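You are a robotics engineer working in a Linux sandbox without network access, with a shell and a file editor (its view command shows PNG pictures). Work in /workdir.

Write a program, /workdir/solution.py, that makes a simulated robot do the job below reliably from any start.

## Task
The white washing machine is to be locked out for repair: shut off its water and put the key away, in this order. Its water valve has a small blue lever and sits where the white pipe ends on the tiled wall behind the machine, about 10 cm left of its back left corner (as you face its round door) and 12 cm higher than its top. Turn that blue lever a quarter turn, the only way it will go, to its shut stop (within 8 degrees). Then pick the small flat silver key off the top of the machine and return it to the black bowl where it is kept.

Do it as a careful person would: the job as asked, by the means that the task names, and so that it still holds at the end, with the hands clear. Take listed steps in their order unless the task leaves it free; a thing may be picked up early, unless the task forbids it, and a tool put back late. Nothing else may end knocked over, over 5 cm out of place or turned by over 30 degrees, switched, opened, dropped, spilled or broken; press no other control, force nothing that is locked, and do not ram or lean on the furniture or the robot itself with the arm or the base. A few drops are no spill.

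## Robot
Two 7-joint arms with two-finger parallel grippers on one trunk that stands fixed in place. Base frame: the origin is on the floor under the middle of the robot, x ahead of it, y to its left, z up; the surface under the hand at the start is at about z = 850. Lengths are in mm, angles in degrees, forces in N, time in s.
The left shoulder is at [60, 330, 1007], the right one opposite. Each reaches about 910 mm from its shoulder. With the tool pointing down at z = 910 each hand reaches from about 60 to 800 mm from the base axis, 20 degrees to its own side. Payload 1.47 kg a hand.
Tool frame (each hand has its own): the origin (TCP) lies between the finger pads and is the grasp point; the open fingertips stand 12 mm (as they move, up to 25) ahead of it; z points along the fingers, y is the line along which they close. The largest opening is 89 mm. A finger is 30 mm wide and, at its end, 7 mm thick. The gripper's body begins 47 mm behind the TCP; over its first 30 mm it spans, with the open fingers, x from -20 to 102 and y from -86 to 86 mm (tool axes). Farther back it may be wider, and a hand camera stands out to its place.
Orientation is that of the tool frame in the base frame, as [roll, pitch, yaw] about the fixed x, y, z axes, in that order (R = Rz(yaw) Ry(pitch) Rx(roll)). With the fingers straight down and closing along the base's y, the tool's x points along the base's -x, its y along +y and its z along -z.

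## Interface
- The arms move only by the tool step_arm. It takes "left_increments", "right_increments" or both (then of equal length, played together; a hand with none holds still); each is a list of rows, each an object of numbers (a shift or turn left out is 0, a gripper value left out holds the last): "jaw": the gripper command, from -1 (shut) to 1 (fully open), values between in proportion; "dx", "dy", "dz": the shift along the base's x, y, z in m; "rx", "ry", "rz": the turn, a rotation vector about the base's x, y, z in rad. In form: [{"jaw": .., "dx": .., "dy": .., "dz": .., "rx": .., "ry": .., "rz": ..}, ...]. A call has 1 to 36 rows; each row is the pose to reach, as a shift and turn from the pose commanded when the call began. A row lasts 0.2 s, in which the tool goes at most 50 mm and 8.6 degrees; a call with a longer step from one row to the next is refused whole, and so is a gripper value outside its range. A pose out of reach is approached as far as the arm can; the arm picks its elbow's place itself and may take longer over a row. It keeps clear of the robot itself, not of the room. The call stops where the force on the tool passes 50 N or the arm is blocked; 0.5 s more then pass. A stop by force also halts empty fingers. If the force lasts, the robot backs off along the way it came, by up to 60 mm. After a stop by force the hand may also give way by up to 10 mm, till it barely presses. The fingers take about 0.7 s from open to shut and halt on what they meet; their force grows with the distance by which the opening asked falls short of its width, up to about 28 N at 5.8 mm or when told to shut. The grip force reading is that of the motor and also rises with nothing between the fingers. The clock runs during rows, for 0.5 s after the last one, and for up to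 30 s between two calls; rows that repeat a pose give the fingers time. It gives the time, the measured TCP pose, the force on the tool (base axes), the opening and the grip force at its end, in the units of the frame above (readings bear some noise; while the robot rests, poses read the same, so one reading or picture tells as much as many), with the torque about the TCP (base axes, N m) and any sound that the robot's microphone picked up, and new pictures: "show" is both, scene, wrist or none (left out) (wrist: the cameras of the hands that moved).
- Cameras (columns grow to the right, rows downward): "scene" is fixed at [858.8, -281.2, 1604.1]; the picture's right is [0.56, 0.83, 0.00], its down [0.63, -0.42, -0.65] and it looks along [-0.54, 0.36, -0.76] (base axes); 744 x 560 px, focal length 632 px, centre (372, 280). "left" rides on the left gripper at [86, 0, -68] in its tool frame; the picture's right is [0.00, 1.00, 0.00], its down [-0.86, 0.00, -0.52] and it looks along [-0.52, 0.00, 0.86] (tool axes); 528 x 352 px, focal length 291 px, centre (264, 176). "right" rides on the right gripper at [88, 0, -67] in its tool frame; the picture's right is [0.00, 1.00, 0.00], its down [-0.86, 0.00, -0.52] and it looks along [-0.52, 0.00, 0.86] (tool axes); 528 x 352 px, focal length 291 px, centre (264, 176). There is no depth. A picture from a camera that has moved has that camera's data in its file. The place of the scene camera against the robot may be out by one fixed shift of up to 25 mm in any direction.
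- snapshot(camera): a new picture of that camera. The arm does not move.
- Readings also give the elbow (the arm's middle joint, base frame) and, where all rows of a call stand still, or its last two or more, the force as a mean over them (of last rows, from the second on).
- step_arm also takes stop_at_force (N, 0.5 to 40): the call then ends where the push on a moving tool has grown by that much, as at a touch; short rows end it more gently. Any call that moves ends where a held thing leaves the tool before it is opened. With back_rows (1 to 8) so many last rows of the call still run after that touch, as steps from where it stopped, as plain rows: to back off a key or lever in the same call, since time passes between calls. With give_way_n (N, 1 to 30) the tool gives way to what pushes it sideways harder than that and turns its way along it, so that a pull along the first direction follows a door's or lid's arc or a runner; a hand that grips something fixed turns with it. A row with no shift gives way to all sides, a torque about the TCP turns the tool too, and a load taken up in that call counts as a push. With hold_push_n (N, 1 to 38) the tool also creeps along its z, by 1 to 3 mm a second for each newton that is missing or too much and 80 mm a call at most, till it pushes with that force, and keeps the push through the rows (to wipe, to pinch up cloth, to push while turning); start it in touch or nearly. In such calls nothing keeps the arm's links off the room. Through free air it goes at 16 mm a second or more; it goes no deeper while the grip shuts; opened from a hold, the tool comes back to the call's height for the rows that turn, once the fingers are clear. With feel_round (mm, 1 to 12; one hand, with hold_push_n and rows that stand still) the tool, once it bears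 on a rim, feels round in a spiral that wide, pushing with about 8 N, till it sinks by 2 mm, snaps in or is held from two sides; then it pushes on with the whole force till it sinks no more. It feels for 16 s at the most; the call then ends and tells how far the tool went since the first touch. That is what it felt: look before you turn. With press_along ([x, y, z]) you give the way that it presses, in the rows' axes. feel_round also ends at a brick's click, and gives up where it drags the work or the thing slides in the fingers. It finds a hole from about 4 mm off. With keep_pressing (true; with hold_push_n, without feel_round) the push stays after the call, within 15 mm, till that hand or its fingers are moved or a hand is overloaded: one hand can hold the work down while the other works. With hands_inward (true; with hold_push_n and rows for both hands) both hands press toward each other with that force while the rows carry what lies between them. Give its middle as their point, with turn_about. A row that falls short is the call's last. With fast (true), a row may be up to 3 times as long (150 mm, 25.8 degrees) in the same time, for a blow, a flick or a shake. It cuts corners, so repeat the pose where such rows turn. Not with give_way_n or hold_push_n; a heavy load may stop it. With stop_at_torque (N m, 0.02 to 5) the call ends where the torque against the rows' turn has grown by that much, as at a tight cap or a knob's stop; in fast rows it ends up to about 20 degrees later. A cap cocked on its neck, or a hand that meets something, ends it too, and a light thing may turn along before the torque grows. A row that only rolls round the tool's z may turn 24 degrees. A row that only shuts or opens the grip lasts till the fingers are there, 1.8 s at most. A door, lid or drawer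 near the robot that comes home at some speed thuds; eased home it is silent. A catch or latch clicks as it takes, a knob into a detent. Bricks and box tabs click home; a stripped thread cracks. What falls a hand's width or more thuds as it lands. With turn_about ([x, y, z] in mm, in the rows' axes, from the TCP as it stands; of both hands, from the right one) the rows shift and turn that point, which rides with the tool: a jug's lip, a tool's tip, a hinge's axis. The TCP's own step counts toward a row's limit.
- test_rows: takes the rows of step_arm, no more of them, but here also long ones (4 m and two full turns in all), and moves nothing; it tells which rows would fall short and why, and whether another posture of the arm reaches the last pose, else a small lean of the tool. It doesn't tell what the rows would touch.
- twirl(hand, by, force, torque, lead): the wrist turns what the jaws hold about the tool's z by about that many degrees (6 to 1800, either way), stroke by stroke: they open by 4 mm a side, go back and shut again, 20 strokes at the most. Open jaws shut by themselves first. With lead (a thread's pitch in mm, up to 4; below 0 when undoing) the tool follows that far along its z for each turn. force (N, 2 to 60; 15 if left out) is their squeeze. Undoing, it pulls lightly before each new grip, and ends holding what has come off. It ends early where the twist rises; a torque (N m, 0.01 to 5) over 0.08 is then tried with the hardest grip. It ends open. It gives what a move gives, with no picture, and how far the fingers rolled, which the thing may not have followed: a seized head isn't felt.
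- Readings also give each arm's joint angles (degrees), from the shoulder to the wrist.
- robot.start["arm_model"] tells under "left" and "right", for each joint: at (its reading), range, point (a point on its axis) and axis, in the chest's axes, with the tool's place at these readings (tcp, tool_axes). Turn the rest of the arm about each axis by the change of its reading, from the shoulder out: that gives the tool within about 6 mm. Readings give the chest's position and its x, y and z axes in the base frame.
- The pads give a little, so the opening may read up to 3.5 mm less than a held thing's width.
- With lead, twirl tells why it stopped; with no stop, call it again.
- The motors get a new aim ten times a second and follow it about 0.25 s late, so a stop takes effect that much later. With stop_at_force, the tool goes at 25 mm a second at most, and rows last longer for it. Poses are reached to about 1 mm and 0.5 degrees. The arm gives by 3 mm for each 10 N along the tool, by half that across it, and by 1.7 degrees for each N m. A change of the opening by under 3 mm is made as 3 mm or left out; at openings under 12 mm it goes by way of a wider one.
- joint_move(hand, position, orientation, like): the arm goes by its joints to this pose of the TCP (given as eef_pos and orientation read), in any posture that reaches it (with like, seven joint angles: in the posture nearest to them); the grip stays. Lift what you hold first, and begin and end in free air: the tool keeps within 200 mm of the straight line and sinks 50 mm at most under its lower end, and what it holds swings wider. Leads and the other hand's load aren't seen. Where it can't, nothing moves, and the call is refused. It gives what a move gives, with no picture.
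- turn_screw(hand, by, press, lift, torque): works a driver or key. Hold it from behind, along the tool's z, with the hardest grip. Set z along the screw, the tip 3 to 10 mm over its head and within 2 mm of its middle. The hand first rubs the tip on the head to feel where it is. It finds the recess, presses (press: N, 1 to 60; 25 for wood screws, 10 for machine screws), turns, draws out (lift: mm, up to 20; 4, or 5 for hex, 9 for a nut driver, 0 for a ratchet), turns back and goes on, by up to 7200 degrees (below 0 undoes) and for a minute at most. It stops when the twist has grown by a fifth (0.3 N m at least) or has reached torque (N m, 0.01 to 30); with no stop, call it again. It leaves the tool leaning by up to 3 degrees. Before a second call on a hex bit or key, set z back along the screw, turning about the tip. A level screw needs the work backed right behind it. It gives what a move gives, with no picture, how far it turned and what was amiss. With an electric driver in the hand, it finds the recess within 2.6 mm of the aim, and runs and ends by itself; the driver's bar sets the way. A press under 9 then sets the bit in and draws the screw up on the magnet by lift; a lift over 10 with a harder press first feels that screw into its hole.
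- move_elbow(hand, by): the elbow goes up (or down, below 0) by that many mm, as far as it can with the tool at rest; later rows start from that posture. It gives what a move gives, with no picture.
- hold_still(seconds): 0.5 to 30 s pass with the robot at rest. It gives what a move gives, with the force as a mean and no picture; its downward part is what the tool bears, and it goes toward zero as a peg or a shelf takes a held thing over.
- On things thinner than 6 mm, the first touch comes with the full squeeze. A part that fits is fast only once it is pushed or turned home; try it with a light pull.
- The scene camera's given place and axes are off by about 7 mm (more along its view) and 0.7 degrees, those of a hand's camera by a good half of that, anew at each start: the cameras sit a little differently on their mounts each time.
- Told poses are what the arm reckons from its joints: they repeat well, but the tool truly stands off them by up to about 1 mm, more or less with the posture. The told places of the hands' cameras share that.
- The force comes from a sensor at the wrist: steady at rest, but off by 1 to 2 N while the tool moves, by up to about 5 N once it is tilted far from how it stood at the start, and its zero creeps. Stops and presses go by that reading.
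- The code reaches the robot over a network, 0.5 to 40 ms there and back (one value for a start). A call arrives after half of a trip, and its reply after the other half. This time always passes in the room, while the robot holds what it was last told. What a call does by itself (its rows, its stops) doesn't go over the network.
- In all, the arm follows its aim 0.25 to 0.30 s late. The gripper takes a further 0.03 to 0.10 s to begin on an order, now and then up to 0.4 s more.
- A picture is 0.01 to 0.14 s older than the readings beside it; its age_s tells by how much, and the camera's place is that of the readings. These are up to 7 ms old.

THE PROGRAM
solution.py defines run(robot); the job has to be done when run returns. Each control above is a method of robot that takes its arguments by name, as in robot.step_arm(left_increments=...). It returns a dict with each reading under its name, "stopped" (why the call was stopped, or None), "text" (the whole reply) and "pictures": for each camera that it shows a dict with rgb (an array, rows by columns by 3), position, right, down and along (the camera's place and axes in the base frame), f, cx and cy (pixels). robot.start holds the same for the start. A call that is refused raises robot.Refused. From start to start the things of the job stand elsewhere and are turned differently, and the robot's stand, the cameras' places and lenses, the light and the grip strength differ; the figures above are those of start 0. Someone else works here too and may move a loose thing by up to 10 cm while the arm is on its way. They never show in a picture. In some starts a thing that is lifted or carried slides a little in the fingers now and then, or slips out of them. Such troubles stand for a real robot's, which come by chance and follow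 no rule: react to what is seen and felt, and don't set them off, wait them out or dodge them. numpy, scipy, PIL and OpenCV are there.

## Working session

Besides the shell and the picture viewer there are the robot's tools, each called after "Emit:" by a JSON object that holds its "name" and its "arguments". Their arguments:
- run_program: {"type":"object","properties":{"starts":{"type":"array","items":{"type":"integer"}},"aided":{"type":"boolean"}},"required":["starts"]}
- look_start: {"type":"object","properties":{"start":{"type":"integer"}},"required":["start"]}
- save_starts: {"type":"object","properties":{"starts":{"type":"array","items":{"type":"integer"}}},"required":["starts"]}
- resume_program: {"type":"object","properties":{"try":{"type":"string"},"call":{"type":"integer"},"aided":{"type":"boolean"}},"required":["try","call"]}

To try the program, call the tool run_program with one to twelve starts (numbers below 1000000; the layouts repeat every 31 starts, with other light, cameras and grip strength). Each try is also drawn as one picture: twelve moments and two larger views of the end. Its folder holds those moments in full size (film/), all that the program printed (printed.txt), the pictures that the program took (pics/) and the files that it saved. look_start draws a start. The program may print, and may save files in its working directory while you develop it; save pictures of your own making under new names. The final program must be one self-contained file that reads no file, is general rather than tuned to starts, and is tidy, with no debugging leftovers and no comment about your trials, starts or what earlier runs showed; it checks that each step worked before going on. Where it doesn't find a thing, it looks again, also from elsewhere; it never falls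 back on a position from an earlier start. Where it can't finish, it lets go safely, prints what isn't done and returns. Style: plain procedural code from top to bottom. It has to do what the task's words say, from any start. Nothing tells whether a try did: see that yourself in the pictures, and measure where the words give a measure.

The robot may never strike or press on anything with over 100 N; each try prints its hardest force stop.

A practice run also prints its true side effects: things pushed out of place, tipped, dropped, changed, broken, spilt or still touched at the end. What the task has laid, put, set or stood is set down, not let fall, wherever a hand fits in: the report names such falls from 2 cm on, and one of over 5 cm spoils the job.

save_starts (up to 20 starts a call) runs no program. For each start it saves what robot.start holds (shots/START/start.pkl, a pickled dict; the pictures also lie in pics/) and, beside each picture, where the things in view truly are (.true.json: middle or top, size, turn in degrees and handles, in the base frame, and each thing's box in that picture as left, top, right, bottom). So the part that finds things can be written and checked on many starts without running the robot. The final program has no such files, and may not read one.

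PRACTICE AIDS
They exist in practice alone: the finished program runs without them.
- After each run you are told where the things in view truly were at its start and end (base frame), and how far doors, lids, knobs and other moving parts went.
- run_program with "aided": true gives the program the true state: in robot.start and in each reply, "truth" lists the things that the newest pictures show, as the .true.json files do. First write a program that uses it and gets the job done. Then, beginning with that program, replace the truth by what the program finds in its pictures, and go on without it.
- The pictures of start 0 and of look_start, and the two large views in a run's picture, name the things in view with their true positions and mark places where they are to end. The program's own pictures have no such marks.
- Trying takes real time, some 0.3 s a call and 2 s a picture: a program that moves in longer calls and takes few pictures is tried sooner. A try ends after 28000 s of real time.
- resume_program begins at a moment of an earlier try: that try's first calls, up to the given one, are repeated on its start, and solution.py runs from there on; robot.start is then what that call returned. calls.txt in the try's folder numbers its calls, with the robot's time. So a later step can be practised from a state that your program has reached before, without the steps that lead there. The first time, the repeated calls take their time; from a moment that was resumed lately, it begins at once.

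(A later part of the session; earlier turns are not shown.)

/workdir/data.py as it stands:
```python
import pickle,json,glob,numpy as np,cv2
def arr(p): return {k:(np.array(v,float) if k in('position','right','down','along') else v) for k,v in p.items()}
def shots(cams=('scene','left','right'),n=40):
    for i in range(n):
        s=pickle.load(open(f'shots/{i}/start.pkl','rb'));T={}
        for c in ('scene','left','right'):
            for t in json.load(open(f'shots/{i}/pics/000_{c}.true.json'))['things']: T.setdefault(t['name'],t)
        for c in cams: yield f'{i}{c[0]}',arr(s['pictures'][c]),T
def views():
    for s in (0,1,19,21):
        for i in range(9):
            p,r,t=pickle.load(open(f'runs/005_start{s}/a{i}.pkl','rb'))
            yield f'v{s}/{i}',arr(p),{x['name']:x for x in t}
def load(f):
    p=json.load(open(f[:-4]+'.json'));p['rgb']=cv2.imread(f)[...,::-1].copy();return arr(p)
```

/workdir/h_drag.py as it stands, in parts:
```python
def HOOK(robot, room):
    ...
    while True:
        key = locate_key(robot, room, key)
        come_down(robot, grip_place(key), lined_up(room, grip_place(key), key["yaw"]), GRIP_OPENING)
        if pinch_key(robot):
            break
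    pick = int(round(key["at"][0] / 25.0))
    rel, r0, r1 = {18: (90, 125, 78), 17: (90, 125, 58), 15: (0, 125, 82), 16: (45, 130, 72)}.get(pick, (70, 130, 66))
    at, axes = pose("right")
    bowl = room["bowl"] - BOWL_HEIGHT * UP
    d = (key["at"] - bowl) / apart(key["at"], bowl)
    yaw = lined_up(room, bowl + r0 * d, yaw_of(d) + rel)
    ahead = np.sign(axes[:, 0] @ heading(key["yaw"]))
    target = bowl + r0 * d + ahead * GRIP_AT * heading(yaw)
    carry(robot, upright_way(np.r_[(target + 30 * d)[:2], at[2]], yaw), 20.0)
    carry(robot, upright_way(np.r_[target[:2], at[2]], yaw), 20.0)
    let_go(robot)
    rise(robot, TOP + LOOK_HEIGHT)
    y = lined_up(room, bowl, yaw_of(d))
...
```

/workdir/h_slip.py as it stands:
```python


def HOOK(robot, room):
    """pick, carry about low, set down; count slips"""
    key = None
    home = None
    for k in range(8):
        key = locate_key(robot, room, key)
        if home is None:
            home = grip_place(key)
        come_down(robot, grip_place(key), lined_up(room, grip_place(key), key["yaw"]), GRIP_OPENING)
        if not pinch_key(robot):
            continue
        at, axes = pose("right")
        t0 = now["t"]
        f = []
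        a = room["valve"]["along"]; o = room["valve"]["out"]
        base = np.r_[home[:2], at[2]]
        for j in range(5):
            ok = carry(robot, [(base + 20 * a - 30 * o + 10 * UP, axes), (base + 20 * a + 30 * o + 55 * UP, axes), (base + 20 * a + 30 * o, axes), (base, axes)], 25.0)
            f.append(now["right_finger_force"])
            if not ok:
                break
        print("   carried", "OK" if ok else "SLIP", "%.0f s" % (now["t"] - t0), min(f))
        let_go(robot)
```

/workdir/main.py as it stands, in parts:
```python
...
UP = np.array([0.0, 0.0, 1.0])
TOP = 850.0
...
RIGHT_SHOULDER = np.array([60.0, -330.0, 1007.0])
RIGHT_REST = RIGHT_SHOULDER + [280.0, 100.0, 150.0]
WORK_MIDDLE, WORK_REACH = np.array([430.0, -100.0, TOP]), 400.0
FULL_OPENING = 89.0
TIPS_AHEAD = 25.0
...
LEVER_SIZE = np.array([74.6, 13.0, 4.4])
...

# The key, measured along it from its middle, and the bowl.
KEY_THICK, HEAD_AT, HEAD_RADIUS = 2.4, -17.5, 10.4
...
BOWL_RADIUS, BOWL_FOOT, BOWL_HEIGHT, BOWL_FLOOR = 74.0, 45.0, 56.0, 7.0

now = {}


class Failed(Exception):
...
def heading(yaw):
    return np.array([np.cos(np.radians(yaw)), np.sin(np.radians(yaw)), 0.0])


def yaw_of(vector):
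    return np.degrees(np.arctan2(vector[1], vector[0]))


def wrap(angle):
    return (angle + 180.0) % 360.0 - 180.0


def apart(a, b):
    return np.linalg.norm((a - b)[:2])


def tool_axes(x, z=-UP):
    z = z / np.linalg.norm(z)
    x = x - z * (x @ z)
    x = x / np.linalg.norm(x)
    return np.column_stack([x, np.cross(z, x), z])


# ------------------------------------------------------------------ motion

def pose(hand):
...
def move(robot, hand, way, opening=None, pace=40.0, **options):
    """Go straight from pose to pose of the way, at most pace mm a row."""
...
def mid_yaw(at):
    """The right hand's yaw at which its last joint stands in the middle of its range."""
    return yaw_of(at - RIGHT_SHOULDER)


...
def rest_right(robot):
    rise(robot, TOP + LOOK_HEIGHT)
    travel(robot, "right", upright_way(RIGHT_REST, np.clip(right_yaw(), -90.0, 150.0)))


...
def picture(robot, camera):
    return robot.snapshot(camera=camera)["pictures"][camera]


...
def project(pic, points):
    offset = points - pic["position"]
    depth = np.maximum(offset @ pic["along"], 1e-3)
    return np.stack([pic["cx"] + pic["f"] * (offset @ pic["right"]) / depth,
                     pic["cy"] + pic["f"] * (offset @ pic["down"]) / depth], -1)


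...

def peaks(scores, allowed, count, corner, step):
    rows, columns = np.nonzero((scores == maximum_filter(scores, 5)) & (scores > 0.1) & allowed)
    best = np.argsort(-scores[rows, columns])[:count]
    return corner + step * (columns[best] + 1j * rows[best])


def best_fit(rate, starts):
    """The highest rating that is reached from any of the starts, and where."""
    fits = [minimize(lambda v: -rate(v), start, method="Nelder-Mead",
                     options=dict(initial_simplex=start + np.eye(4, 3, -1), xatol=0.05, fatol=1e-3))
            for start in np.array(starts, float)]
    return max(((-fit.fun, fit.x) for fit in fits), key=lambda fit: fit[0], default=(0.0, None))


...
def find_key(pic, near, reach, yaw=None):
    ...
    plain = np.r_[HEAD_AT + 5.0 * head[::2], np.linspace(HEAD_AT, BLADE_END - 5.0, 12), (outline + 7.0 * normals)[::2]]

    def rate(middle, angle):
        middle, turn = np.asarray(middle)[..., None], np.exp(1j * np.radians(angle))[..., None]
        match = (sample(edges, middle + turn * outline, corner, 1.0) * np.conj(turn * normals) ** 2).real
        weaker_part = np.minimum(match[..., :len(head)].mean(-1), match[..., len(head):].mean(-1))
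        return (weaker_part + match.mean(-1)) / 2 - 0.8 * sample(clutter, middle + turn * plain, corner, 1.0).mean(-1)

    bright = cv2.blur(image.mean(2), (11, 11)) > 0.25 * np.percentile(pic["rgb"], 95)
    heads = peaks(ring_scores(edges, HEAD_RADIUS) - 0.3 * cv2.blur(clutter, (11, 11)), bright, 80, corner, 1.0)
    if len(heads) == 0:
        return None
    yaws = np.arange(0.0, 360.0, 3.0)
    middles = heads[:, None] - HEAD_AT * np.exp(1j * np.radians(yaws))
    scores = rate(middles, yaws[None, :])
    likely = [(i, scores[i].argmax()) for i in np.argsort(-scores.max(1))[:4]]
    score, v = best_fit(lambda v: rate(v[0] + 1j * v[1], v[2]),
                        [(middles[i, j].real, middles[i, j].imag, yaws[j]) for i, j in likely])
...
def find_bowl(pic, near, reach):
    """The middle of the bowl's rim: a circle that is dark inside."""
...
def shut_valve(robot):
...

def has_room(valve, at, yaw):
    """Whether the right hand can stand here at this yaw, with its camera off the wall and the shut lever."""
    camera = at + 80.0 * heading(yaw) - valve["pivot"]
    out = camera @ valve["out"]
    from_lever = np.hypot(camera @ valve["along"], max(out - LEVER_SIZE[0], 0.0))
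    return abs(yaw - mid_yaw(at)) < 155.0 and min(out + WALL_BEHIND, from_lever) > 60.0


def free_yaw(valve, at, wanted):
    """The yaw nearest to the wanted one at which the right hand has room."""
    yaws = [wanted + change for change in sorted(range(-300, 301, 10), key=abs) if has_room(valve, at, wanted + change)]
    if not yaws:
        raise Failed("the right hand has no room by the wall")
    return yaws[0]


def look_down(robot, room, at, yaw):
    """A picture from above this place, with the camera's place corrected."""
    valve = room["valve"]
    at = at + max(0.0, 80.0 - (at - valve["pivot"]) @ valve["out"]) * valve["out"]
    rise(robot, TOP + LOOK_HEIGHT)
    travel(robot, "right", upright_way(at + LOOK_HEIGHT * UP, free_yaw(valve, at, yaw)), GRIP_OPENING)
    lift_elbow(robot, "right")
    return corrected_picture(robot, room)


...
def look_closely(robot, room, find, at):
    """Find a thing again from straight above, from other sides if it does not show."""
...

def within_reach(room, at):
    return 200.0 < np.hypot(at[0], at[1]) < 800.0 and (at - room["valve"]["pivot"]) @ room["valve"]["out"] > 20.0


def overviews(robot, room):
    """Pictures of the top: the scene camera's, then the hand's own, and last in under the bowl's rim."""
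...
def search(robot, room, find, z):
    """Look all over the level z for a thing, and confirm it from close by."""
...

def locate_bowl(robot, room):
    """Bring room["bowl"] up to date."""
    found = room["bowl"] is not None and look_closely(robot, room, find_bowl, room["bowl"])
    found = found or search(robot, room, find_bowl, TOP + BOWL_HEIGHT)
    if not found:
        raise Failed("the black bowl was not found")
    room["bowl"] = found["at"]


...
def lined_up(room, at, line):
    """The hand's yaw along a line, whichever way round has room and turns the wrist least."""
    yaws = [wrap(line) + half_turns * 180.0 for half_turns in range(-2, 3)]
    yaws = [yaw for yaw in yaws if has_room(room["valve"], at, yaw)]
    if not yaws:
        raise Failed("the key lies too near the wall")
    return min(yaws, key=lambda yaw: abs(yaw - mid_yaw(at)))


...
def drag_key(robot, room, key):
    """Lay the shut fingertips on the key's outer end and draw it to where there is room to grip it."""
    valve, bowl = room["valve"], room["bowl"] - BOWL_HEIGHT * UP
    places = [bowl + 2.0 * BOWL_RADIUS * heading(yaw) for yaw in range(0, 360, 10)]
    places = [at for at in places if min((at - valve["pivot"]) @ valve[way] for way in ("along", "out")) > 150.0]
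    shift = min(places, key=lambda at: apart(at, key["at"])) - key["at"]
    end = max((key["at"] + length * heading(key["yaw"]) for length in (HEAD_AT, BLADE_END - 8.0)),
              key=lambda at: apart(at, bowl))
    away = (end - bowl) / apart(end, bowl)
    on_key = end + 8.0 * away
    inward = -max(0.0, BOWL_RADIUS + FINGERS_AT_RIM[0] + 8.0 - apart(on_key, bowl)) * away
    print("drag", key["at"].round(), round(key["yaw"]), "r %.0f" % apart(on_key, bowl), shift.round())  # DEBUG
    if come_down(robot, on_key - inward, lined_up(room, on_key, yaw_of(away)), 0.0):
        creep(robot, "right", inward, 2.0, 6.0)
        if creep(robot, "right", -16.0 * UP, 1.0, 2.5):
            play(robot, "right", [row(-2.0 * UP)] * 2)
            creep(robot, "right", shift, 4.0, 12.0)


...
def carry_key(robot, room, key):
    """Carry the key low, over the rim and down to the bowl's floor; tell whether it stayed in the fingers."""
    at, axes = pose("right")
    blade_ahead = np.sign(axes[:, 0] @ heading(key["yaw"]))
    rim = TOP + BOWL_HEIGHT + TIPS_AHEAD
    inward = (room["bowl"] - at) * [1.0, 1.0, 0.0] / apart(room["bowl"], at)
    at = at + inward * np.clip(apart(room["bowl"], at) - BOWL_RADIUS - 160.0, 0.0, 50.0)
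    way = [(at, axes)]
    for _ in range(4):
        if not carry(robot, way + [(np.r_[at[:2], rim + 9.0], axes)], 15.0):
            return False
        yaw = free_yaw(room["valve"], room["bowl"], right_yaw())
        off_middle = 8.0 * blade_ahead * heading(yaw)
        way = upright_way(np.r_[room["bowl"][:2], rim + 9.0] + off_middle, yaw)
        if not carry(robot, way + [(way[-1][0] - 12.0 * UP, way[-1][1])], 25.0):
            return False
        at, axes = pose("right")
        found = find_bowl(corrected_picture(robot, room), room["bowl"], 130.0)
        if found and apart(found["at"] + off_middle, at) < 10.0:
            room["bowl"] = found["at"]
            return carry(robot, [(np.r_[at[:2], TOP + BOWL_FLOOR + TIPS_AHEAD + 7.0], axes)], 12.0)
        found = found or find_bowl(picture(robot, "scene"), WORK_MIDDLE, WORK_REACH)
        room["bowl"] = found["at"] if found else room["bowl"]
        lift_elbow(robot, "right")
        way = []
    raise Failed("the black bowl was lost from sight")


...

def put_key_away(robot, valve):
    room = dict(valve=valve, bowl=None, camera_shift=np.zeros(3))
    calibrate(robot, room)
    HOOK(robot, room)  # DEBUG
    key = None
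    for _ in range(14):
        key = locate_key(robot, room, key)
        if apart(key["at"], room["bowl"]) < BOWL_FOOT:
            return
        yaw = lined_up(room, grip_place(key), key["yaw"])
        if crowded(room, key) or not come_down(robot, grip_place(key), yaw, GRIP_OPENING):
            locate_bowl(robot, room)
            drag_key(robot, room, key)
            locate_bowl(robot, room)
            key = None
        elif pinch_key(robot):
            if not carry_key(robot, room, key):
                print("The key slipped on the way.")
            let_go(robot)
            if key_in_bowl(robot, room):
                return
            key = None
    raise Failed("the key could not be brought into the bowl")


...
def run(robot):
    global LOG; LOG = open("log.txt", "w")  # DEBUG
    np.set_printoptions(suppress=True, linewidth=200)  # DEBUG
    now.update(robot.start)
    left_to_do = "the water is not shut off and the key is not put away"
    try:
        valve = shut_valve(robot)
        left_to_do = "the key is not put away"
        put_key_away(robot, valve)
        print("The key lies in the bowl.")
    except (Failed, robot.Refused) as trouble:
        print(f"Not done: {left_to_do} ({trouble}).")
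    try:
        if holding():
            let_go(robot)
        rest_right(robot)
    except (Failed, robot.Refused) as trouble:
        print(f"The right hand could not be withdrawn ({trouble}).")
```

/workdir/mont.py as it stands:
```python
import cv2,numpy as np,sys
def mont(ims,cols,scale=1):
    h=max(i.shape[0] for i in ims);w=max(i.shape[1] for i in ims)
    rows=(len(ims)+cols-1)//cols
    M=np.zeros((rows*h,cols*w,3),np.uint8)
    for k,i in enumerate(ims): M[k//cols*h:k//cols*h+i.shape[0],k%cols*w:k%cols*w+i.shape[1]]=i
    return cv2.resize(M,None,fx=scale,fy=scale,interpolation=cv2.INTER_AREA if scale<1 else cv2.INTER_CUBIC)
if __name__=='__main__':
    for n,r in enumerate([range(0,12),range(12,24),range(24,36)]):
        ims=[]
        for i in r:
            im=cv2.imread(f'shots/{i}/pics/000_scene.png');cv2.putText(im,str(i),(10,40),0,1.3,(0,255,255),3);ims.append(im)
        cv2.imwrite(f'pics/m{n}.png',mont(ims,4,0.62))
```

View /workdir/pics/v.png

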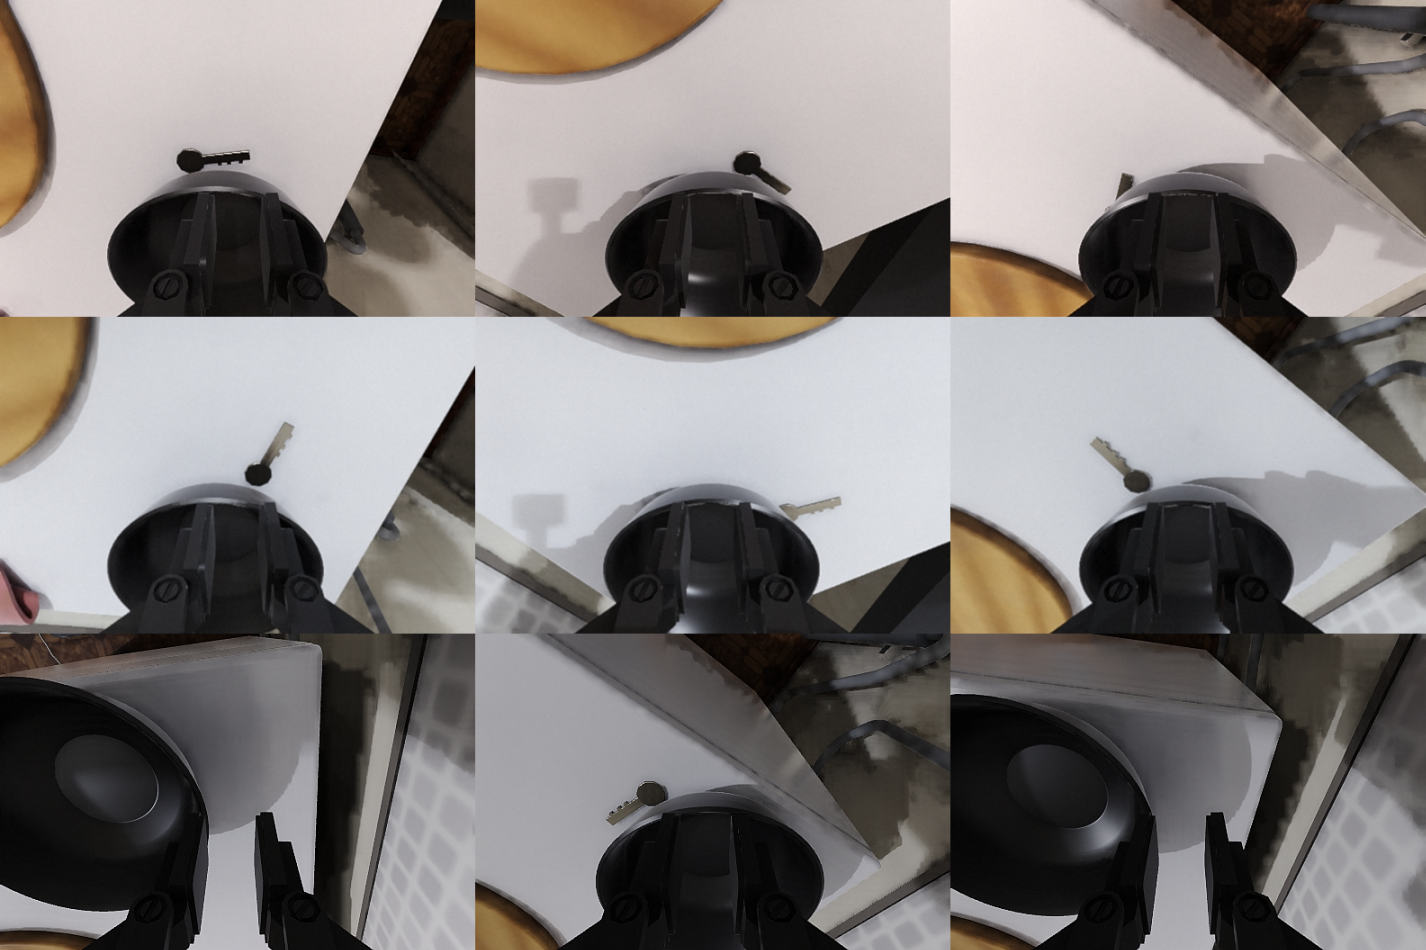

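```bash
cd /workdir && cat tk.py 2>/dev/null | head -40; ls tk*.py; python3 - <<'E'
import cv2,numpy as np,glob
from data import *
import main as M
from mont import mont
al=np.array([.7071,-.7071,0]); out=np.array([-.7071,-.7071,0]); pv=np.array([520,251,850.])
A,O=np.meshgrid(np.arange(0,800,2.),np.arange(-100,760,2.))
P=pv+A[...,None]*al+O[...,None]*out
ims=[]
fs=sorted(glob.glob('runs/022_start12/pics/*_right.png'))[-10:-5]
for f in (fs[0],fs[2],fs[4]):
    p=load(f);px=M.project(p,P).astype(np.float32)
    im=cv2.remap(p['rgb'][...,::-1].copy(),px,None,cv2.INTER_LINEAR)
    for k in range(0,800,100):
        cv2.line(im,(k//2,0),(k//2,500),(0,0,255),1); cv2.line(im,(0,(k+100)//2),(500,(k+100)//2),(0,0,255),1)
    ims.append(im)
cv2.imwrite('pics/v.png',np.hstack(ims))
E
```

```text
import time,itertools,numpy as np,vis,data,sys
D=[d for d in itertools.chain(data.shots(('scene','right')),data.views()) if 'door key' in d[2]]
for G,FL in ((20,.015),(10,.012),(40,.02),(0,.03)):
  vis.GRAIN,vis.FLOOR=G,FL;g={};b={}
  for name,p,T in D:
    K=T['door key'];c=np.array(K['centre'])
    F=vis.find_key(p,[430,-100],400,z=round(c[2]-1)) or []
    ok=lambda f:np.linalg.norm(f['at'][:2]-c[:2])<35 and abs((f['yaw']-K['yaw']+180)%360-180)<15
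    g[name]=max([f['score'] for f in F if ok(f)],default=0);b[name]=max([f['score'] for f in F if not ok(f)],default=0)
  print(G,FL,'good low:',' '.join('%s %.2f'%x for x in sorted(g.items(),key=lambda x:x[1])[:30]))
  print('   bad high:',' '.join('%s %.2f'%x for x in sorted(b.items(),key=lambda x:-x[1])[:8]))
tk.py
tk2.py
tk3.py
tk4.py
```

View /workdir/pics/v.png

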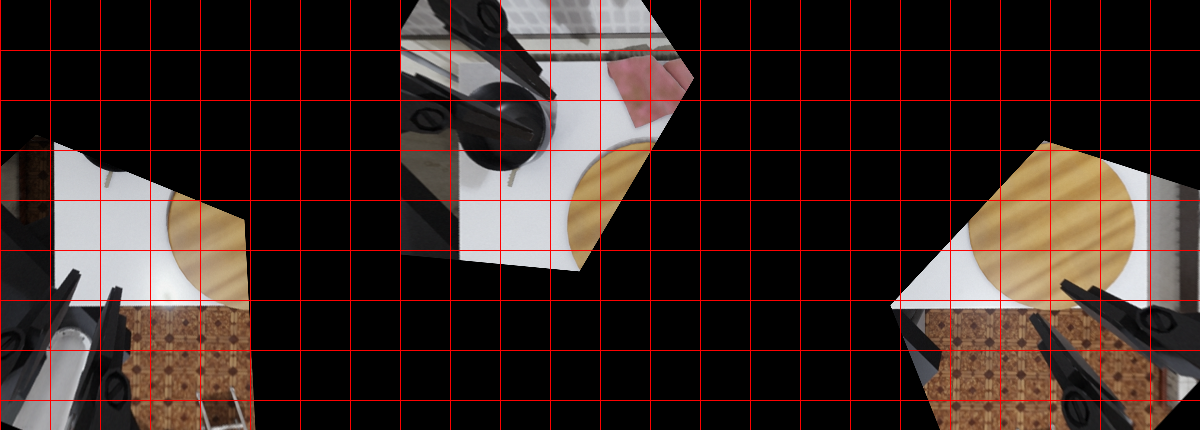

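```bash
cd /workdir && ls runs/022_start29/film | tail -5; grep -E "^ +[0-9]+ (r|elbow)" runs/0{16,17,18,19,20,21,22}*/log.txt | python3 -c "
import sys,re,numpy as np
E=[]
for l in sys.stdin:
    m=re.search(r' E (-?\d+) (-?\d+) (-?\d+)',l)
    if m: E.append(list(map(int,m.groups())))
E=np.array(E); print(E.min(0),E.max(0)); print(E[np.argsort(E[:,0])[:6]].tolist())
"; python3 - <<'E'
import cv2,numpy as np,glob
from mont import mont
fs=sorted(glob.glob('/workdir/runs/022_start29/pics/*_right.png'))[-2:]+['/workdir/start0/pics/000_scene.png']
ims=[cv2.resize(cv2.imread(f),(528,352)) for f in fs]
cv2.imwrite('/workdir/pics/v.png',mont(ims,3,0.9))
E
```

```text
07_123s.png
08_126s.png
09_156s.png
10_172s.png
11_201s.png
[-102 -566 1096] [ 332 -148 1305]
[[-102, -477, 1209], [-80, -454, 1239], [-68, -426, 1258], [-68, -426, 1258], [-63, -421, 1262], [-57, -373, 1277]]
```

View /workdir/pics/v.png

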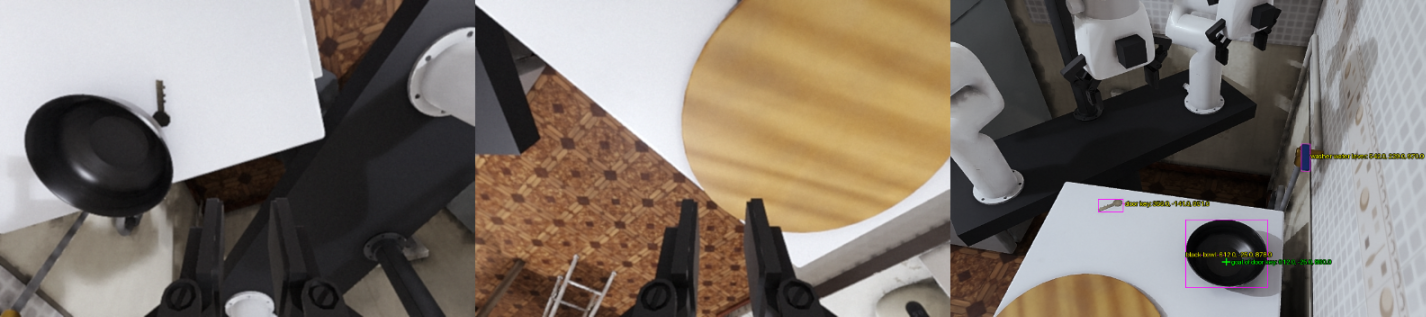

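```bash
cd /workdir && cat > h_back.py <<'E'


def run(robot):
    global LOG; LOG = open("log.txt", "w")
    now.update(robot.start)
    rest_right(robot)
    for at, yaw in (((300, 150, 1250), -135), ((330, 50, 1330), -125), ((250, 100, 1250), -165)):
        d = heading(yaw)
        at = np.array(at, float)
        move(robot, "left", [(at, tool_axes(-d))])
        move(robot, "left", [(at, tool_axes(-0.52 * d - 0.86 * UP, 0.80 * d - 0.6 * UP))])
        picture(robot, "left")
E
cat main.py h_back.py > solution.py; for f in $(grep -lE " E -(6|7|8)[0-9] " runs/0{16,17,18,19,20,21,22}*/log.txt); do echo $f; grep -E " r .* E -(6|7|8)[0-9] " $f | head -2 | cut -c1-130; done; python3 - <<'E'
import json,glob
for s in range(31):
    for f in glob.glob(f'/workdir/shots/{s}/pics/*.true.json'):
        t=[t for t in json.load(open(f))['things'] if 'lever' in t['name']]
        if t and t[0]['pivot'][:2]!=[520,251]: print(s,t[0]['pivot']); break
E
```

```text
runs/018_start18/log.txt
  44 r 316.6 -299.2 949.7 F -0.1 -0.1 0.3 w 21.5 0.0 y-66 J 35 -48 -24 156 -19 71 91 E -80 -454 1239 
  50 elbow r 325.0 -271.9 949.8 J 32 -42 -17 154 -12 67 -45 E -68 -426 1258 ['right_elbow: [-68.1, -426.1, 1258.0]', 'right hand o
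5 [520.0, 322.0, 970.0]
6 [484.0, 216.0, 970.0]
10 [484.0, 216.0, 970.0]
16 [484.0, 216.0, 970.0]
18 [484.0, 216.0, 970.0]
22 [484.0, 216.0, 970.0]
```

Emit:
{"name": "run_program", "arguments": {"starts": [29], "aided": true}}

```text
start 29: the program ran to its end; ended at 10 s after 10 calls; force stops 0; side effects: none; picture: runs/023_start29/film.png
truly, at the start (base frame, mm): washer water lever middle [542.0, 229.0, 970.0], turned to 90.0 degrees (shut 0.0, open 90.0); door key middle [401.0, -197.0, 851.0], turned 141.0 degrees; black bowl middle [476.0, -29.0, 878.0], turned 56.0 degrees
truly, at the end (base frame, mm): washer water lever middle [542.0, 229.0, 970.0], turned to 90.0 degrees (shut 0.0, open 90.0); door key middle [401.0, -197.0, 851.0], turned 141.0 degrees; black bowl middle [476.0, -29.0, 878.0], turned 56.0 degrees; washing machine soap drawer middle [363.0, -216.0, 770.0], slid to 0.0 (shut 0.0, open 200.0); washing machine program dial middle [426.0, -408.0, 776.0], turned to 0.0 degrees (shut 0.0, open 315.0); round wooden board middle [625.0, -350.0, 858.0], turned -15.0 degrees
truly, parts that move: washer water lever turns from 0 (shut) to 90 (open) degrees: 90 at the start, 90 to 90 on the way, 90 at the end; washing machine soap drawer slides from 0 (shut) to 200 (open) mm: 0 at the start, 0 to 0 on the way, 0 at the end; washing machine program dial turns from 0 (shut) to 315 (open) degrees: 0 at the start, 0 to 0 on the way, 0 at the end
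```

```bash
cd /workdir && python3 - <<'E'
import cv2,numpy as np,glob
from mont import mont
fs=sorted(glob.glob('/workdir/runs/023_start29/pics/*_left.png'))[1:]
print(fs)
cv2.imwrite('/workdir/pics/v.png',mont([cv2.imread(f) for f in fs],3,1))
E
```

```text
['/workdir/runs/023_start29/pics/005_left.png', '/workdir/runs/023_start29/pics/008_left.png', '/workdir/runs/023_start29/pics/011_left.png']
```

View /workdir/pics/v.png

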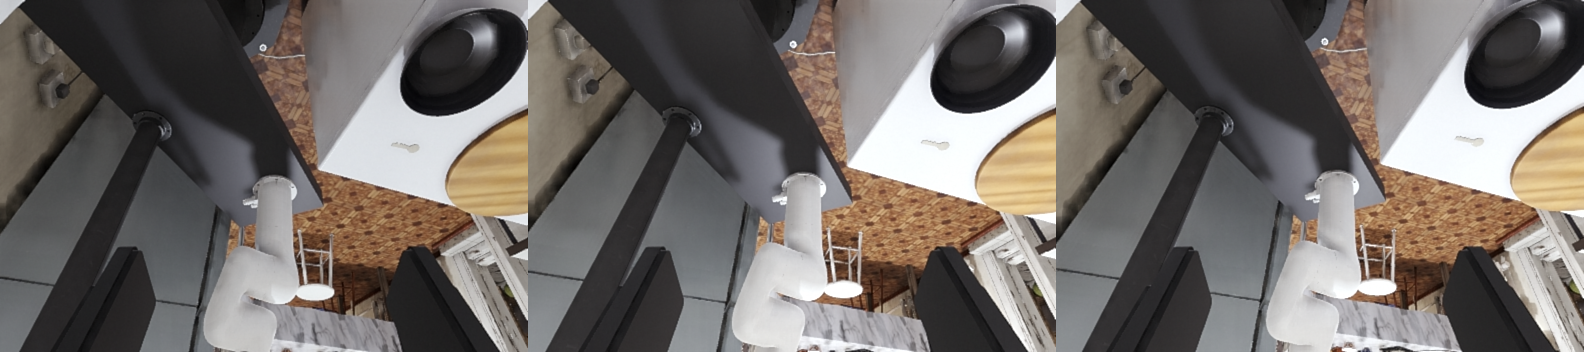

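```bash
cd /workdir && cp main.py main_v2.py && python3 - <<'E'
import re
s=open('main.py').read()
# one shared record of the room instead of a parameter
s=s.replace('''now = {}
''','''# The robot's newest readings, and what has been measured of the room.
now = {}
room = {}
''')
s=s.replace("robot, room, ","robot, ").replace("(robot, room)","(robot)").replace("(room, ","(")
s=s.replace('''def put_key_away(robot, valve):
    room = dict(valve=valve, bowl=None, camera_shift=np.zeros(3))
''','''def put_key_away(robot):
''')
s=s.replace('''        valve = shut_valve(robot)
''','''        room.update(valve=shut_valve(robot), bowl=None, camera_shift=np.zeros(3))
''').replace("put_key_away(robot, valve)","put_key_away(robot)")
s=s.replace('has_room(valve, ','has_room(').replace('has_room(room["valve"], ','has_room(').replace('free_yaw(valve, ','free_yaw(').replace('free_yaw(room["valve"], ','free_yaw(')
s=s.replace('''    camera = at + 80.0 * heading(yaw) - valve["pivot"]
    out = camera @ valve["out"]
    from_lever = np.hypot(camera @ valve["along"], max(out - LEVER_SIZE[0], 0.0))
''','''    along, out = from_valve(at + 80.0 * heading(yaw))
    from_lever = np.hypot(along, max(out - LEVER_SIZE[0], 0.0))
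''')
s=s.replace('''# ------------------------------------------------------------------ motion
''','''def from_valve(at):
    """How far places lie from the valve: along the wall, and out from it."""
    valve = room["valve"]
    return (at - valve["pivot"]) @ valve["along"], (at - valve["pivot"]) @ valve["out"]


def top_place(along, out):
    valve = room["valve"]
    return np.r_[valve["pivot"][:2], TOP] + along * valve["along"] + out * valve["out"]


# ------------------------------------------------------------------ motion
''')
s=s.replace('''WORK_MIDDLE, WORK_REACH = np.array([430.0, -100.0, TOP]), 400.0
''','''RIGHT_REACH = (240.0, 660.0)
''')
s=s.replace('''# The key, measured''','''# Where things on the machine's top can seem to lie, from the valve: along the wall and out from it.
TOP_ALONG, TOP_OUT = (70.0, 700.0), (45.0, 550.0)

# The key, measured''')
a=s.index("def peaks("); b=s.index("def best_fit(")
s=s[:a]+'''def peaks(scores, allowed, count, corner, step):
    """The best places on the machine's top, as x + iy."""
    rows, columns = np.nonzero((scores == maximum_filter(scores, 5)) & (scores > 0.1) & allowed)
    places = (corner + step * (columns + 1j * rows))[np.argsort(-scores[rows, columns])]
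    along, out = from_valve(np.c_[places.real, places.imag, np.zeros(len(places))])
    return places[(along == np.clip(along, *TOP_ALONG)) & (out == np.clip(out, *TOP_OUT))][:count]


'''+s[b:]
s=s.replace('''    bright = cv2.blur(image.mean(2), (11, 11)) > 0.25 * np.percentile(pic["rgb"], 95)
''','''    bright = maximum_filter(cv2.blur(image.mean(2), (11, 11)), MAXF) > 0.25 * np.percentile(pic["rgb"], 95)
''').replace("now = {}\n","now = {}\nMAXF = 25  # DEBUG\n")
s=s.replace('''    valve = room["valve"]
    at = at + max(0.0, 80.0 - (at - valve["pivot"]) @ valve["out"]) * valve["out"]
''','''    at = at + max(0.0, 80.0 - from_valve(at)[1]) * room["valve"]["out"]
    reach = apart(at, RIGHT_SHOULDER)
    at = at + (np.clip(reach, *RIGHT_REACH) - reach) * heading(mid_yaw(at))
''')
s=s.replace('''            if not found or not within_reach(found["at"]):
                found = None
                break
''','''            if not found:
                break
''')
a=s.index("def within_reach("); b=s.index("def locate_bowl(")
s=s[:a]+'''def overviews(robot):
    """Pictures of the top: the scene camera's, then the hand's own, in under the bowl's rim and all over."""
    yield picture(robot, "scene")
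    rest_right(robot)
    yield picture(robot, "scene")
    if room["bowl"] is not None:
        for turn in (0.0, -55.0, 55.0, 110.0):
            yaw = yaw_of(room["valve"]["out"]) + turn
            at = room["bowl"] + BOWL_RADIUS * heading(yaw) - BOWL_HEIGHT * UP
            yield look_down(robot, at, mid_yaw(at) + wrap(yaw - mid_yaw(at)))
    for along, out, turn in ((250, 330, 0), (220, 200, 90), (400, 200, -90), (200, 430, -90), (400, 400, 90)):
        at = top_place(along, out) + 120.0 * UP
        yield look_down(robot, at, mid_yaw(at) + turn)


def find_anywhere(pic, find, z):
    return find(pic, np.r_[top_place(np.mean(TOP_ALONG), np.mean(TOP_OUT))[:2], z], 400.0)


def search(robot, find, z):
    """Look all over the level z for a thing, and confirm it from close by."""
    for pic in overviews(robot):
        found = find_anywhere(pic, find, z)
        found = found and look_closely(robot, find, found["at"])
        if found:
            return found
    return None


'''+s[b:]
s=s.replace('find_bowl(picture(robot, "scene"), WORK_MIDDLE, WORK_REACH)','find_anywhere(picture(robot, "scene"), find_bowl, TOP + BOWL_HEIGHT)')
s=s.replace('''    valve, bowl = room["valve"], room["bowl"] - BOWL_HEIGHT * UP
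''','''    bowl = room["bowl"] - BOWL_HEIGHT * UP
''').replace('''if min((at - valve["pivot"]) @ valve[way] for way in ("along", "out")) > 150.0]''','''if min(from_valve(at)) > 150.0]''')
open('main.py','w').write(s)
for h in ('h_drag.py','h_slip.py'):
    t=open(h).read().replace("robot, room, ","robot, ").replace("(robot, room)","(robot)").replace("(room, ","(")
    open(h,'w').write(t)
E
python3 -m pyflakes main.py 2>&1 | head; grep -n "WORK_\|within_reach" main.py
cat > tk5.py <<'E'
import sys,io,re,glob,itertools,numpy as np,data,main as M
from multiprocessing import Pool
al=np.array([.7071,-.7071,0]); out=np.array([-.7071,-.7071,0])
def items():
    for name,p,T in itertools.chain(data.shots(('scene','right')),data.views()):
        if 'door key' in T and 'washer water lever' in T or name[0]=='v' and 'door key' in T:
            pv=T['washer water lever']['pivot'] if 'washer water lever' in T else [520,251,970]
            yield name,p,np.array(T['door key']['centre']),T['door key']['yaw'],np.array(pv,float)
    for d in sorted(glob.glob('runs/02[12]_start*')):
        if d.endswith('021_start15'): continue
        m=re.search(r'SET \d+ \d+ key \[(.*?)\] (\S+)',open(d+'/printed.txt').read())
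        c=np.array(m.group(1).split(),float); yaw=float(m.group(2))
        fs=sorted(glob.glob(d+'/pics/*.png')); sc=[i for i,f in enumerate(fs) if 'scene' in f]
        first=[i for i in sc if i+1 in sc and i>5][0]
        for f in fs[first+1:first+15]: yield d[6:8]+'_'+d[14:]+'/'+f[-13:-8],data.load(f),c,yaw,np.array([520,251,970.])
def one(a):
    name,p,c,yaw,pv=a; r=[]
    M.room['valve']=dict(pivot=pv,along=al,out=out)
    for mf in MF:
        M.MAXF=mf; M.LOG=io.StringIO()
        M.find_anywhere(p,M.find_key,round(c[2]-1))
        m=re.search(r'key\? (\S+) \[(.*)\]',M.LOG.getvalue())
        if not m: r.append((0,False,None)); continue
        v=np.array(m.group(2).split(),float)
        r.append((float(m.group(1)),np.linalg.norm(v[:2]-c[:2])<38 and abs(M.wrap(v[2]-yaw))<15,v))
    return name,r
MF=[int(x) for x in sys.argv[1:]]
np.set_printoptions(suppress=True)
R=Pool(4).map(one,list(items()))
for k,mf in enumerate(MF):
    g=[(r[k][0],n) for n,r in R if r[k][1]]; b=[(r[k][0],n) for n,r in R if not r[k][1]]
    print(mf,len(R),'found',sum(s>.41 for s,n in g),'bad:',*['%s %.2f'%(n,s) for s,n in sorted(b)[::-1][:10]])
    print('   near bowl:',*['%s %.2f'%(n,s) for s,n in g if '_' in n])
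E
python3 tk5.py 1 15 25
```

```text
python3.13: No module named pyflakes
1 228 found 96 bad: 21_23/094_r 0.40 21_23/107_r 0.39 21_23/103_s 0.39 v19/6 0.38 22_23/104_s 0.37 22_23/079_r 0.37 22_23/074_s 0.37 21_29/091_r 0.37 21_29/086_s 0.37 21_23/111_r 0.37
   near bowl: 21_3/083_s 0.29 22_3/072_s 0.27 22_3/096_r 0.37
15 228 found 114 bad: 21_23/094_r 0.40 21_23/107_r 0.39 21_23/103_s 0.39 v19/6 0.38 22_23/104_s 0.37 22_23/079_r 0.37 22_23/074_s 0.37 21_29/091_r 0.37 21_29/086_s 0.37 21_23/111_r 0.37
   near bowl: 21_12/155_r 0.66 21_12/174_r 0.63 21_23/096_r 0.47 21_23/113_r 0.53 21_29/097_r 0.63 21_29/114_r 0.61 21_3/083_s 0.29 21_3/096_r 0.55 21_3/116_r 0.58 22_12/119_r 0.63 22_12/127_r 0.64 22_23/085_r 0.56 22_23/092_r 0.58 22_23/094_r 0.66 22_29/115_r 0.62 22_29/122_r 0.62 22_29/124_r 0.57 22_3/072_s 0.27 22_3/085_r 0.63 22_3/093_r 0.67 22_3/096_r 0.37
25 228 found 114 bad: 21_23/094_r 0.40 21_23/107_r 0.39 21_23/103_s 0.39 v19/6 0.38 22_23/104_s 0.37 22_23/079_r 0.37 22_23/074_s 0.37 21_29/091_r 0.37 21_29/086_s 0.37 21_23/111_r 0.37
   near bowl: 21_12/155_r 0.66 21_12/174_r 0.63 21_23/096_r 0.47 21_23/113_r 0.53 21_29/097_r 0.63 21_29/114_r 0.61 21_3/083_s 0.29 21_3/096_r 0.55 21_3/116_r 0.58 22_12/119_r 0.63 22_12/127_r 0.64 22_23/085_r 0.56 22_23/092_r 0.58 22_23/094_r 0.66 22_29/115_r 0.62 22_29/122_r 0.62 22_29/124_r 0.57 22_3/072_s 0.27 22_3/085_r 0.63 22_3/093_r 0.67 22_3/096_r 0.37
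```

```bash
cd /workdir && sed -i 's/, MAXF) > /, 15) > /; /^MAXF/d' main.py && python3 - <<'E'
import sys,io,re,glob,numpy as np,data,cv2,main as M
from mont import mont
al=np.array([.7071,-.7071,0]); out=np.array([-.7071,-.7071,0])
M.room['valve']=dict(pivot=np.array([520,251,970.]),along=al,out=out)
ims=[]
for f in ('021_start23/pics/094_right','021_start23/pics/107_right','021_start23/pics/103_scene','021_start29/pics/091_right','021_start29/pics/086_scene','021_start23/pics/111_right'):
    p=data.load(f'runs/{f}.png'); M.LOG=io.StringIO(); M.find_anywhere(p,M.find_key,850)
    v=np.array(re.search(r'\[(.*)\]',M.LOG.getvalue()).group(1).split(),float)
    c=np.r_[v[:2],852]; a,b=M.project(p,np.array([c-17.5*M.heading(v[2]),c+28*M.heading(v[2])])).astype(int)
    im=p['rgb'][...,::-1].copy(); cv2.circle(im,tuple(map(int,a)),14,(0,0,255),1); cv2.circle(im,tuple(map(int,b)),3,(0,0,255),1)
    ims.append(cv2.resize(im,(528,352)))
cv2.imwrite('pics/v.png',mont(ims,3,0.8))
E
```

```text
(no output)
```

View /workdir/pics/v.png

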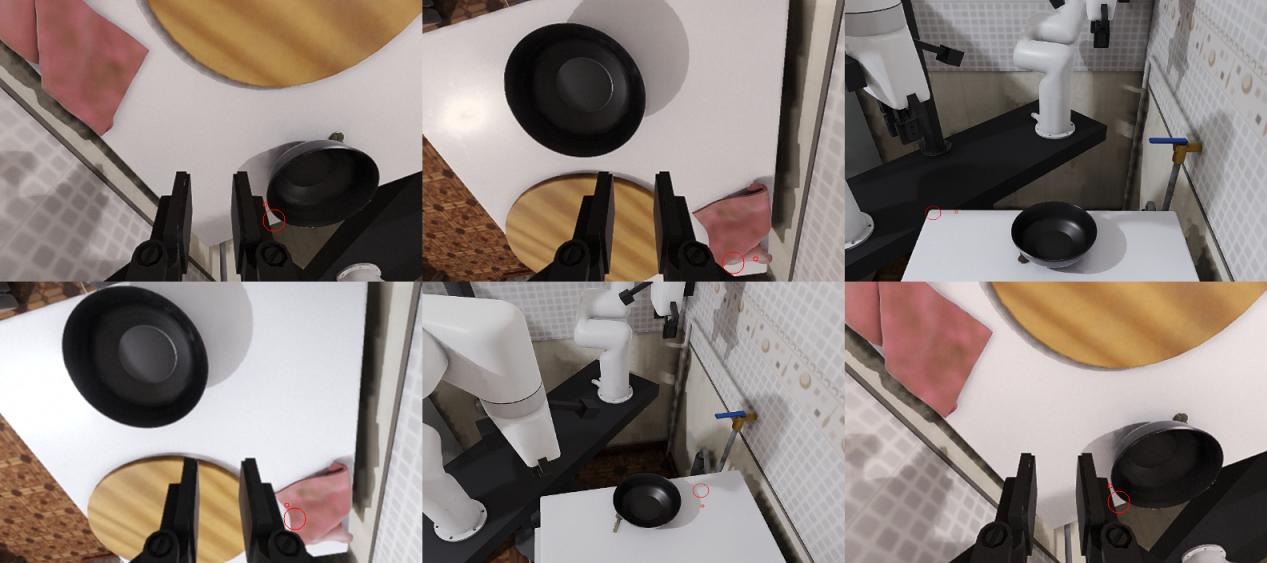

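```bash
cd /workdir && sed -i 's/TOP_ALONG, TOP_OUT = (70.0, 700.0), (45.0, 550.0)/TOP_ALONG, TOP_OUT = (60.0, 700.0), (45.0, 565.0)/' main.py && cat main.py h_drag.py > solution.py && python3 -c "import solution"
```

```text
(no output)
```

Emit:
{"name": "run_program", "arguments": {"starts": [23,12,29,3], "aided": true}}

```text
start 23: the program ran to its end; ended at 188 s after 126 calls; force stops 0; side effects: none; picture: runs/024_start23/film.png
truly, at the start (base frame, mm): washer water lever middle [542.0, 229.0, 970.0], turned to 90.0 degrees (shut 0.0, open 90.0); door key middle [428.0, -175.0, 851.0], turned -144.0 degrees; black bowl middle [508.0, -23.0, 878.0], turned 46.0 degrees; washing machine soap drawer middle [363.0, -216.0, 770.0], slid to 0.0 (shut 0.0, open 200.0)
truly, at the end (base frame, mm): washer water lever middle [498.0, 229.0, 970.0], turned to -0.0 degrees (shut 0.0, open 90.0); door key middle [499.0, -71.0, 858.0], turned 152.0 degrees; black bowl middle [494.0, -67.0, 878.0], turned 42.0 degrees; washing machine soap drawer middle [363.0, -216.0, 770.0], slid to 0.0 (shut 0.0, open 200.0)
truly, parts that move: washer water lever turns from 0 (shut) to 90 (open) degrees: 90 at the start, -0 to 90 on the way, -0 at the end; washing machine soap drawer slides from 0 (shut) to 200 (open) mm: 0 at the start, 0 to 0 on the way, 0 at the end; washing machine program dial turns from 0 (shut) to 315 (open) degrees: 0 at the start, 0 to 0 on the way, 0 at the end
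lever 3 [519.6 251.5 969.7 -45.4] rms 0.38
The water is shut off: the lever has turned by 89 degrees.
calib [511.1 -24.   -0.5  -1.4] res 1.6
pinch [ 416.3 -183.4] 7.7:8.0/6.4 7.7:8.0/9.9 7.7:8.0/12.9 7.7:8.0/3.0 rode -0.2 -> 3.2
SET 90 58 key [ 449. -133.  851.] 151.0 bowl [480. -80. 878.] r 61
drag [ 453. -131.  850.] 151 r 72 [-44. -76.   0.]
pinch [ 394.4 -199.2] 7.7:8.0/7.5 7.7:8.0/6.1 7.7:8.0/7.5 7.7:8.0/4.9 rode -0.3 -> 5.3
The key lies in the bowl.

start 12: the program ran to its end; ended at 182 s after 122 calls; force stops 0; side effects: door key was dropped, not set down; door key was let fall 5 cm into its place; picture: runs/024_start12/film.png
truly, at the start (base frame, mm): washer water lever middle [542.0, 229.0, 970.0], turned to 90.0 degrees (shut 0.0, open 90.0); door key middle [375.0, -146.0, 851.0], turned -74.0 degrees; black bowl middle [612.0, -25.0, 878.0], turned -45.0 degrees; washing machine soap drawer middle [363.0, -216.0, 770.0], slid to 0.0 (shut 0.0, open 200.0)
truly, at the end (base frame, mm): washer water lever middle [498.0, 229.0, 970.0], turned to 0.0 degrees (shut 0.0, open 90.0); door key middle [581.0, -42.0, 858.0], turned -145.0 degrees; black bowl middle [575.0, -44.0, 878.0], turned -45.0 degrees; washing machine program dial middle [426.0, -408.0, 776.0], turned to 0.0 degrees (shut 0.0, open 315.0); round wooden board middle [624.0, -350.0, 858.0], turned -15.0 degrees
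truly, parts that move: washer water lever turns from 0 (shut) to 90 (open) degrees: 90 at the start, -0 to 90 on the way, 0 at the end; washing machine soap drawer slides from 0 (shut) to 200 (open) mm: 0 at the start, 0 to 0 on the way, 0 at the end; washing machine program dial turns from 0 (shut) to 315 (open) degrees: 0 at the start, 0 to 0 on the way, 0 at the end
lever 3 [519.7 250.  973.6 -45.3] rms 0.47
The water is shut off: the lever has turned by 89 degrees.
calib [611.8 -23.3  -3.4   0.4] res 0.8
pinch [ 379.7 -158.6] 7.7:8.8/0.0 7.7:8.0/1.4 7.7:8.0/5.8 rode -0.2 -> 5.8
SET 0 82 key [502. -81. 851.] -152.0 bowl [575. -44. 878.] r 82
drag [504. -79. 850.] 208 r 110 [-55. -38.   0.]
pinch [ 434.2 -126.5] 7.7:11.2/0.1 7.7:10.5/0.0 7.7:8.0/16.2 7.7:8.0/8.2 7.7:8.0/8.4 7.7:8.0/5.7 rode 0.1 -> 4.9
The key slipped on the way.
The key lies in the bowl.

start 29: the program ran to its end; ended at 165 s after 111 calls; force stops 0; side effects: black bowl was pushed out of place; picture: runs/024_start29/film.png
truly, at the start (base frame, mm): washer water lever middle [542.0, 229.0, 970.0], turned to 90.0 degrees (shut 0.0, open 90.0); door key middle [401.0, -197.0, 851.0], turned 141.0 degrees; black bowl middle [476.0, -29.0, 878.0], turned 56.0 degrees
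truly, at the end (base frame, mm): washer water lever middle [498.0, 229.0, 970.0], turned to 0.0 degrees (shut 0.0, open 90.0); door key middle [455.0, -75.0, 858.0], turned -70.0 degrees; black bowl middle [454.0, -78.0, 878.0], turned 56.0 degrees; washing machine soap drawer middle [363.0, -216.0, 770.0], slid to 0.0 (shut 0.0, open 200.0); round wooden board middle [625.0, -350.0, 858.0], turned -15.0 degrees
truly, parts that move: washer water lever turns from 0 (shut) to 90 (open) degrees: 90 at the start, -0 to 90 on the way, 0 at the end; washing machine soap drawer slides from 0 (shut) to 200 (open) mm: 0 at the start, 0 to 0 on the way, 0 at the end; washing machine program dial turns from 0 (shut) to 315 (open) degrees: 0 at the start, 0 to 0 on the way, 0 at the end
lever 3 [520.1 249.2 973.4 -45.5] rms 0.42
The water is shut off: the lever has turned by 89 degrees.
calib [477.4 -28.5   4.2  -3.7] res 1.6
pinch [ 391.7 -186.6] 7.7:8.1/3.3 rode -0.3 -> 3.1
SET 45 72 key [ 422. -146.  851.] -70.0 bowl [454. -78. 878.] r 75
drag [ 424. -143.  850.] 291 r 96 [-42. -62.   0.]
pinch [ 386.1 -216.8] 7.7:8.1/7.2 7.7:8.4/0.0 7.7:8.1/8.0 7.7:8.1/4.7 rode -0.2 -> 4.8
The key lies in the bowl.

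start 3: the program ran to its end; ended at 161 s after 106 calls; force stops 0; side effects: black bowl was pushed out of place; picture: runs/024_start3/film.png
truly, at the start (base frame, mm): washer water lever middle [542.0, 229.0, 970.0], turned to 90.0 degrees (shut 0.0, open 90.0); door key middle [333.0, -185.0, 851.0], turned -81.0 degrees; black bowl middle [563.0, 55.0, 878.0], turned 128.0 degrees
truly, at the end (base frame, mm): washer water lever middle [498.0, 229.0, 970.0], turned to -0.0 degrees (shut 0.0, open 90.0); door key middle [525.0, 15.0, 858.0], turned -62.0 degrees; black bowl middle [525.0, 13.0, 878.0], turned 125.0 degrees; washing machine soap drawer middle [363.0, -216.0, 770.0], slid to 0.0 (shut 0.0, open 200.0); washing machine program dial middle [426.0, -408.0, 776.0], turned to 0.0 degrees (shut 0.0, open 315.0); round wooden board middle [624.0, -350.0, 858.0], turned -15.0 degrees
truly, parts that move: washer water lever turns from 0 (shut) to 90 (open) degrees: 90 at the start, -0 to 90 on the way, -0 at the end; washing machine program dial turns from 0 (shut) to 315 (open) degrees: 0 at the start, 0 to 0 on the way, 0 at the end; washing machine soap drawer slides from 0 (shut) to 200 (open) mm: 0 at the start, 0 to 0 on the way, 0 at the end
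lever 3 [518.4 250.2 971.7 -44.3] rms 0.46
The water is shut off: the lever has turned by 90 degrees.
calib [562.8  53.5  -8.2   3.6] res 1.8
pinch [ 337.6 -198.4] 7.7:8.0/0.9 7.7:8.0/3.2 rode -0.2 -> 2.7
SET 70 66 key [474. -41. 851.] -63.0 bowl [523.  10. 878.] r 71
drag [475. -38. 850.] 298 r 85 [-64. -47.   0.]
pinch [418.2 -98.8] 7.7:8.0/3.4 rode -0.5 -> 3.4
The key lies in the bowl.
```

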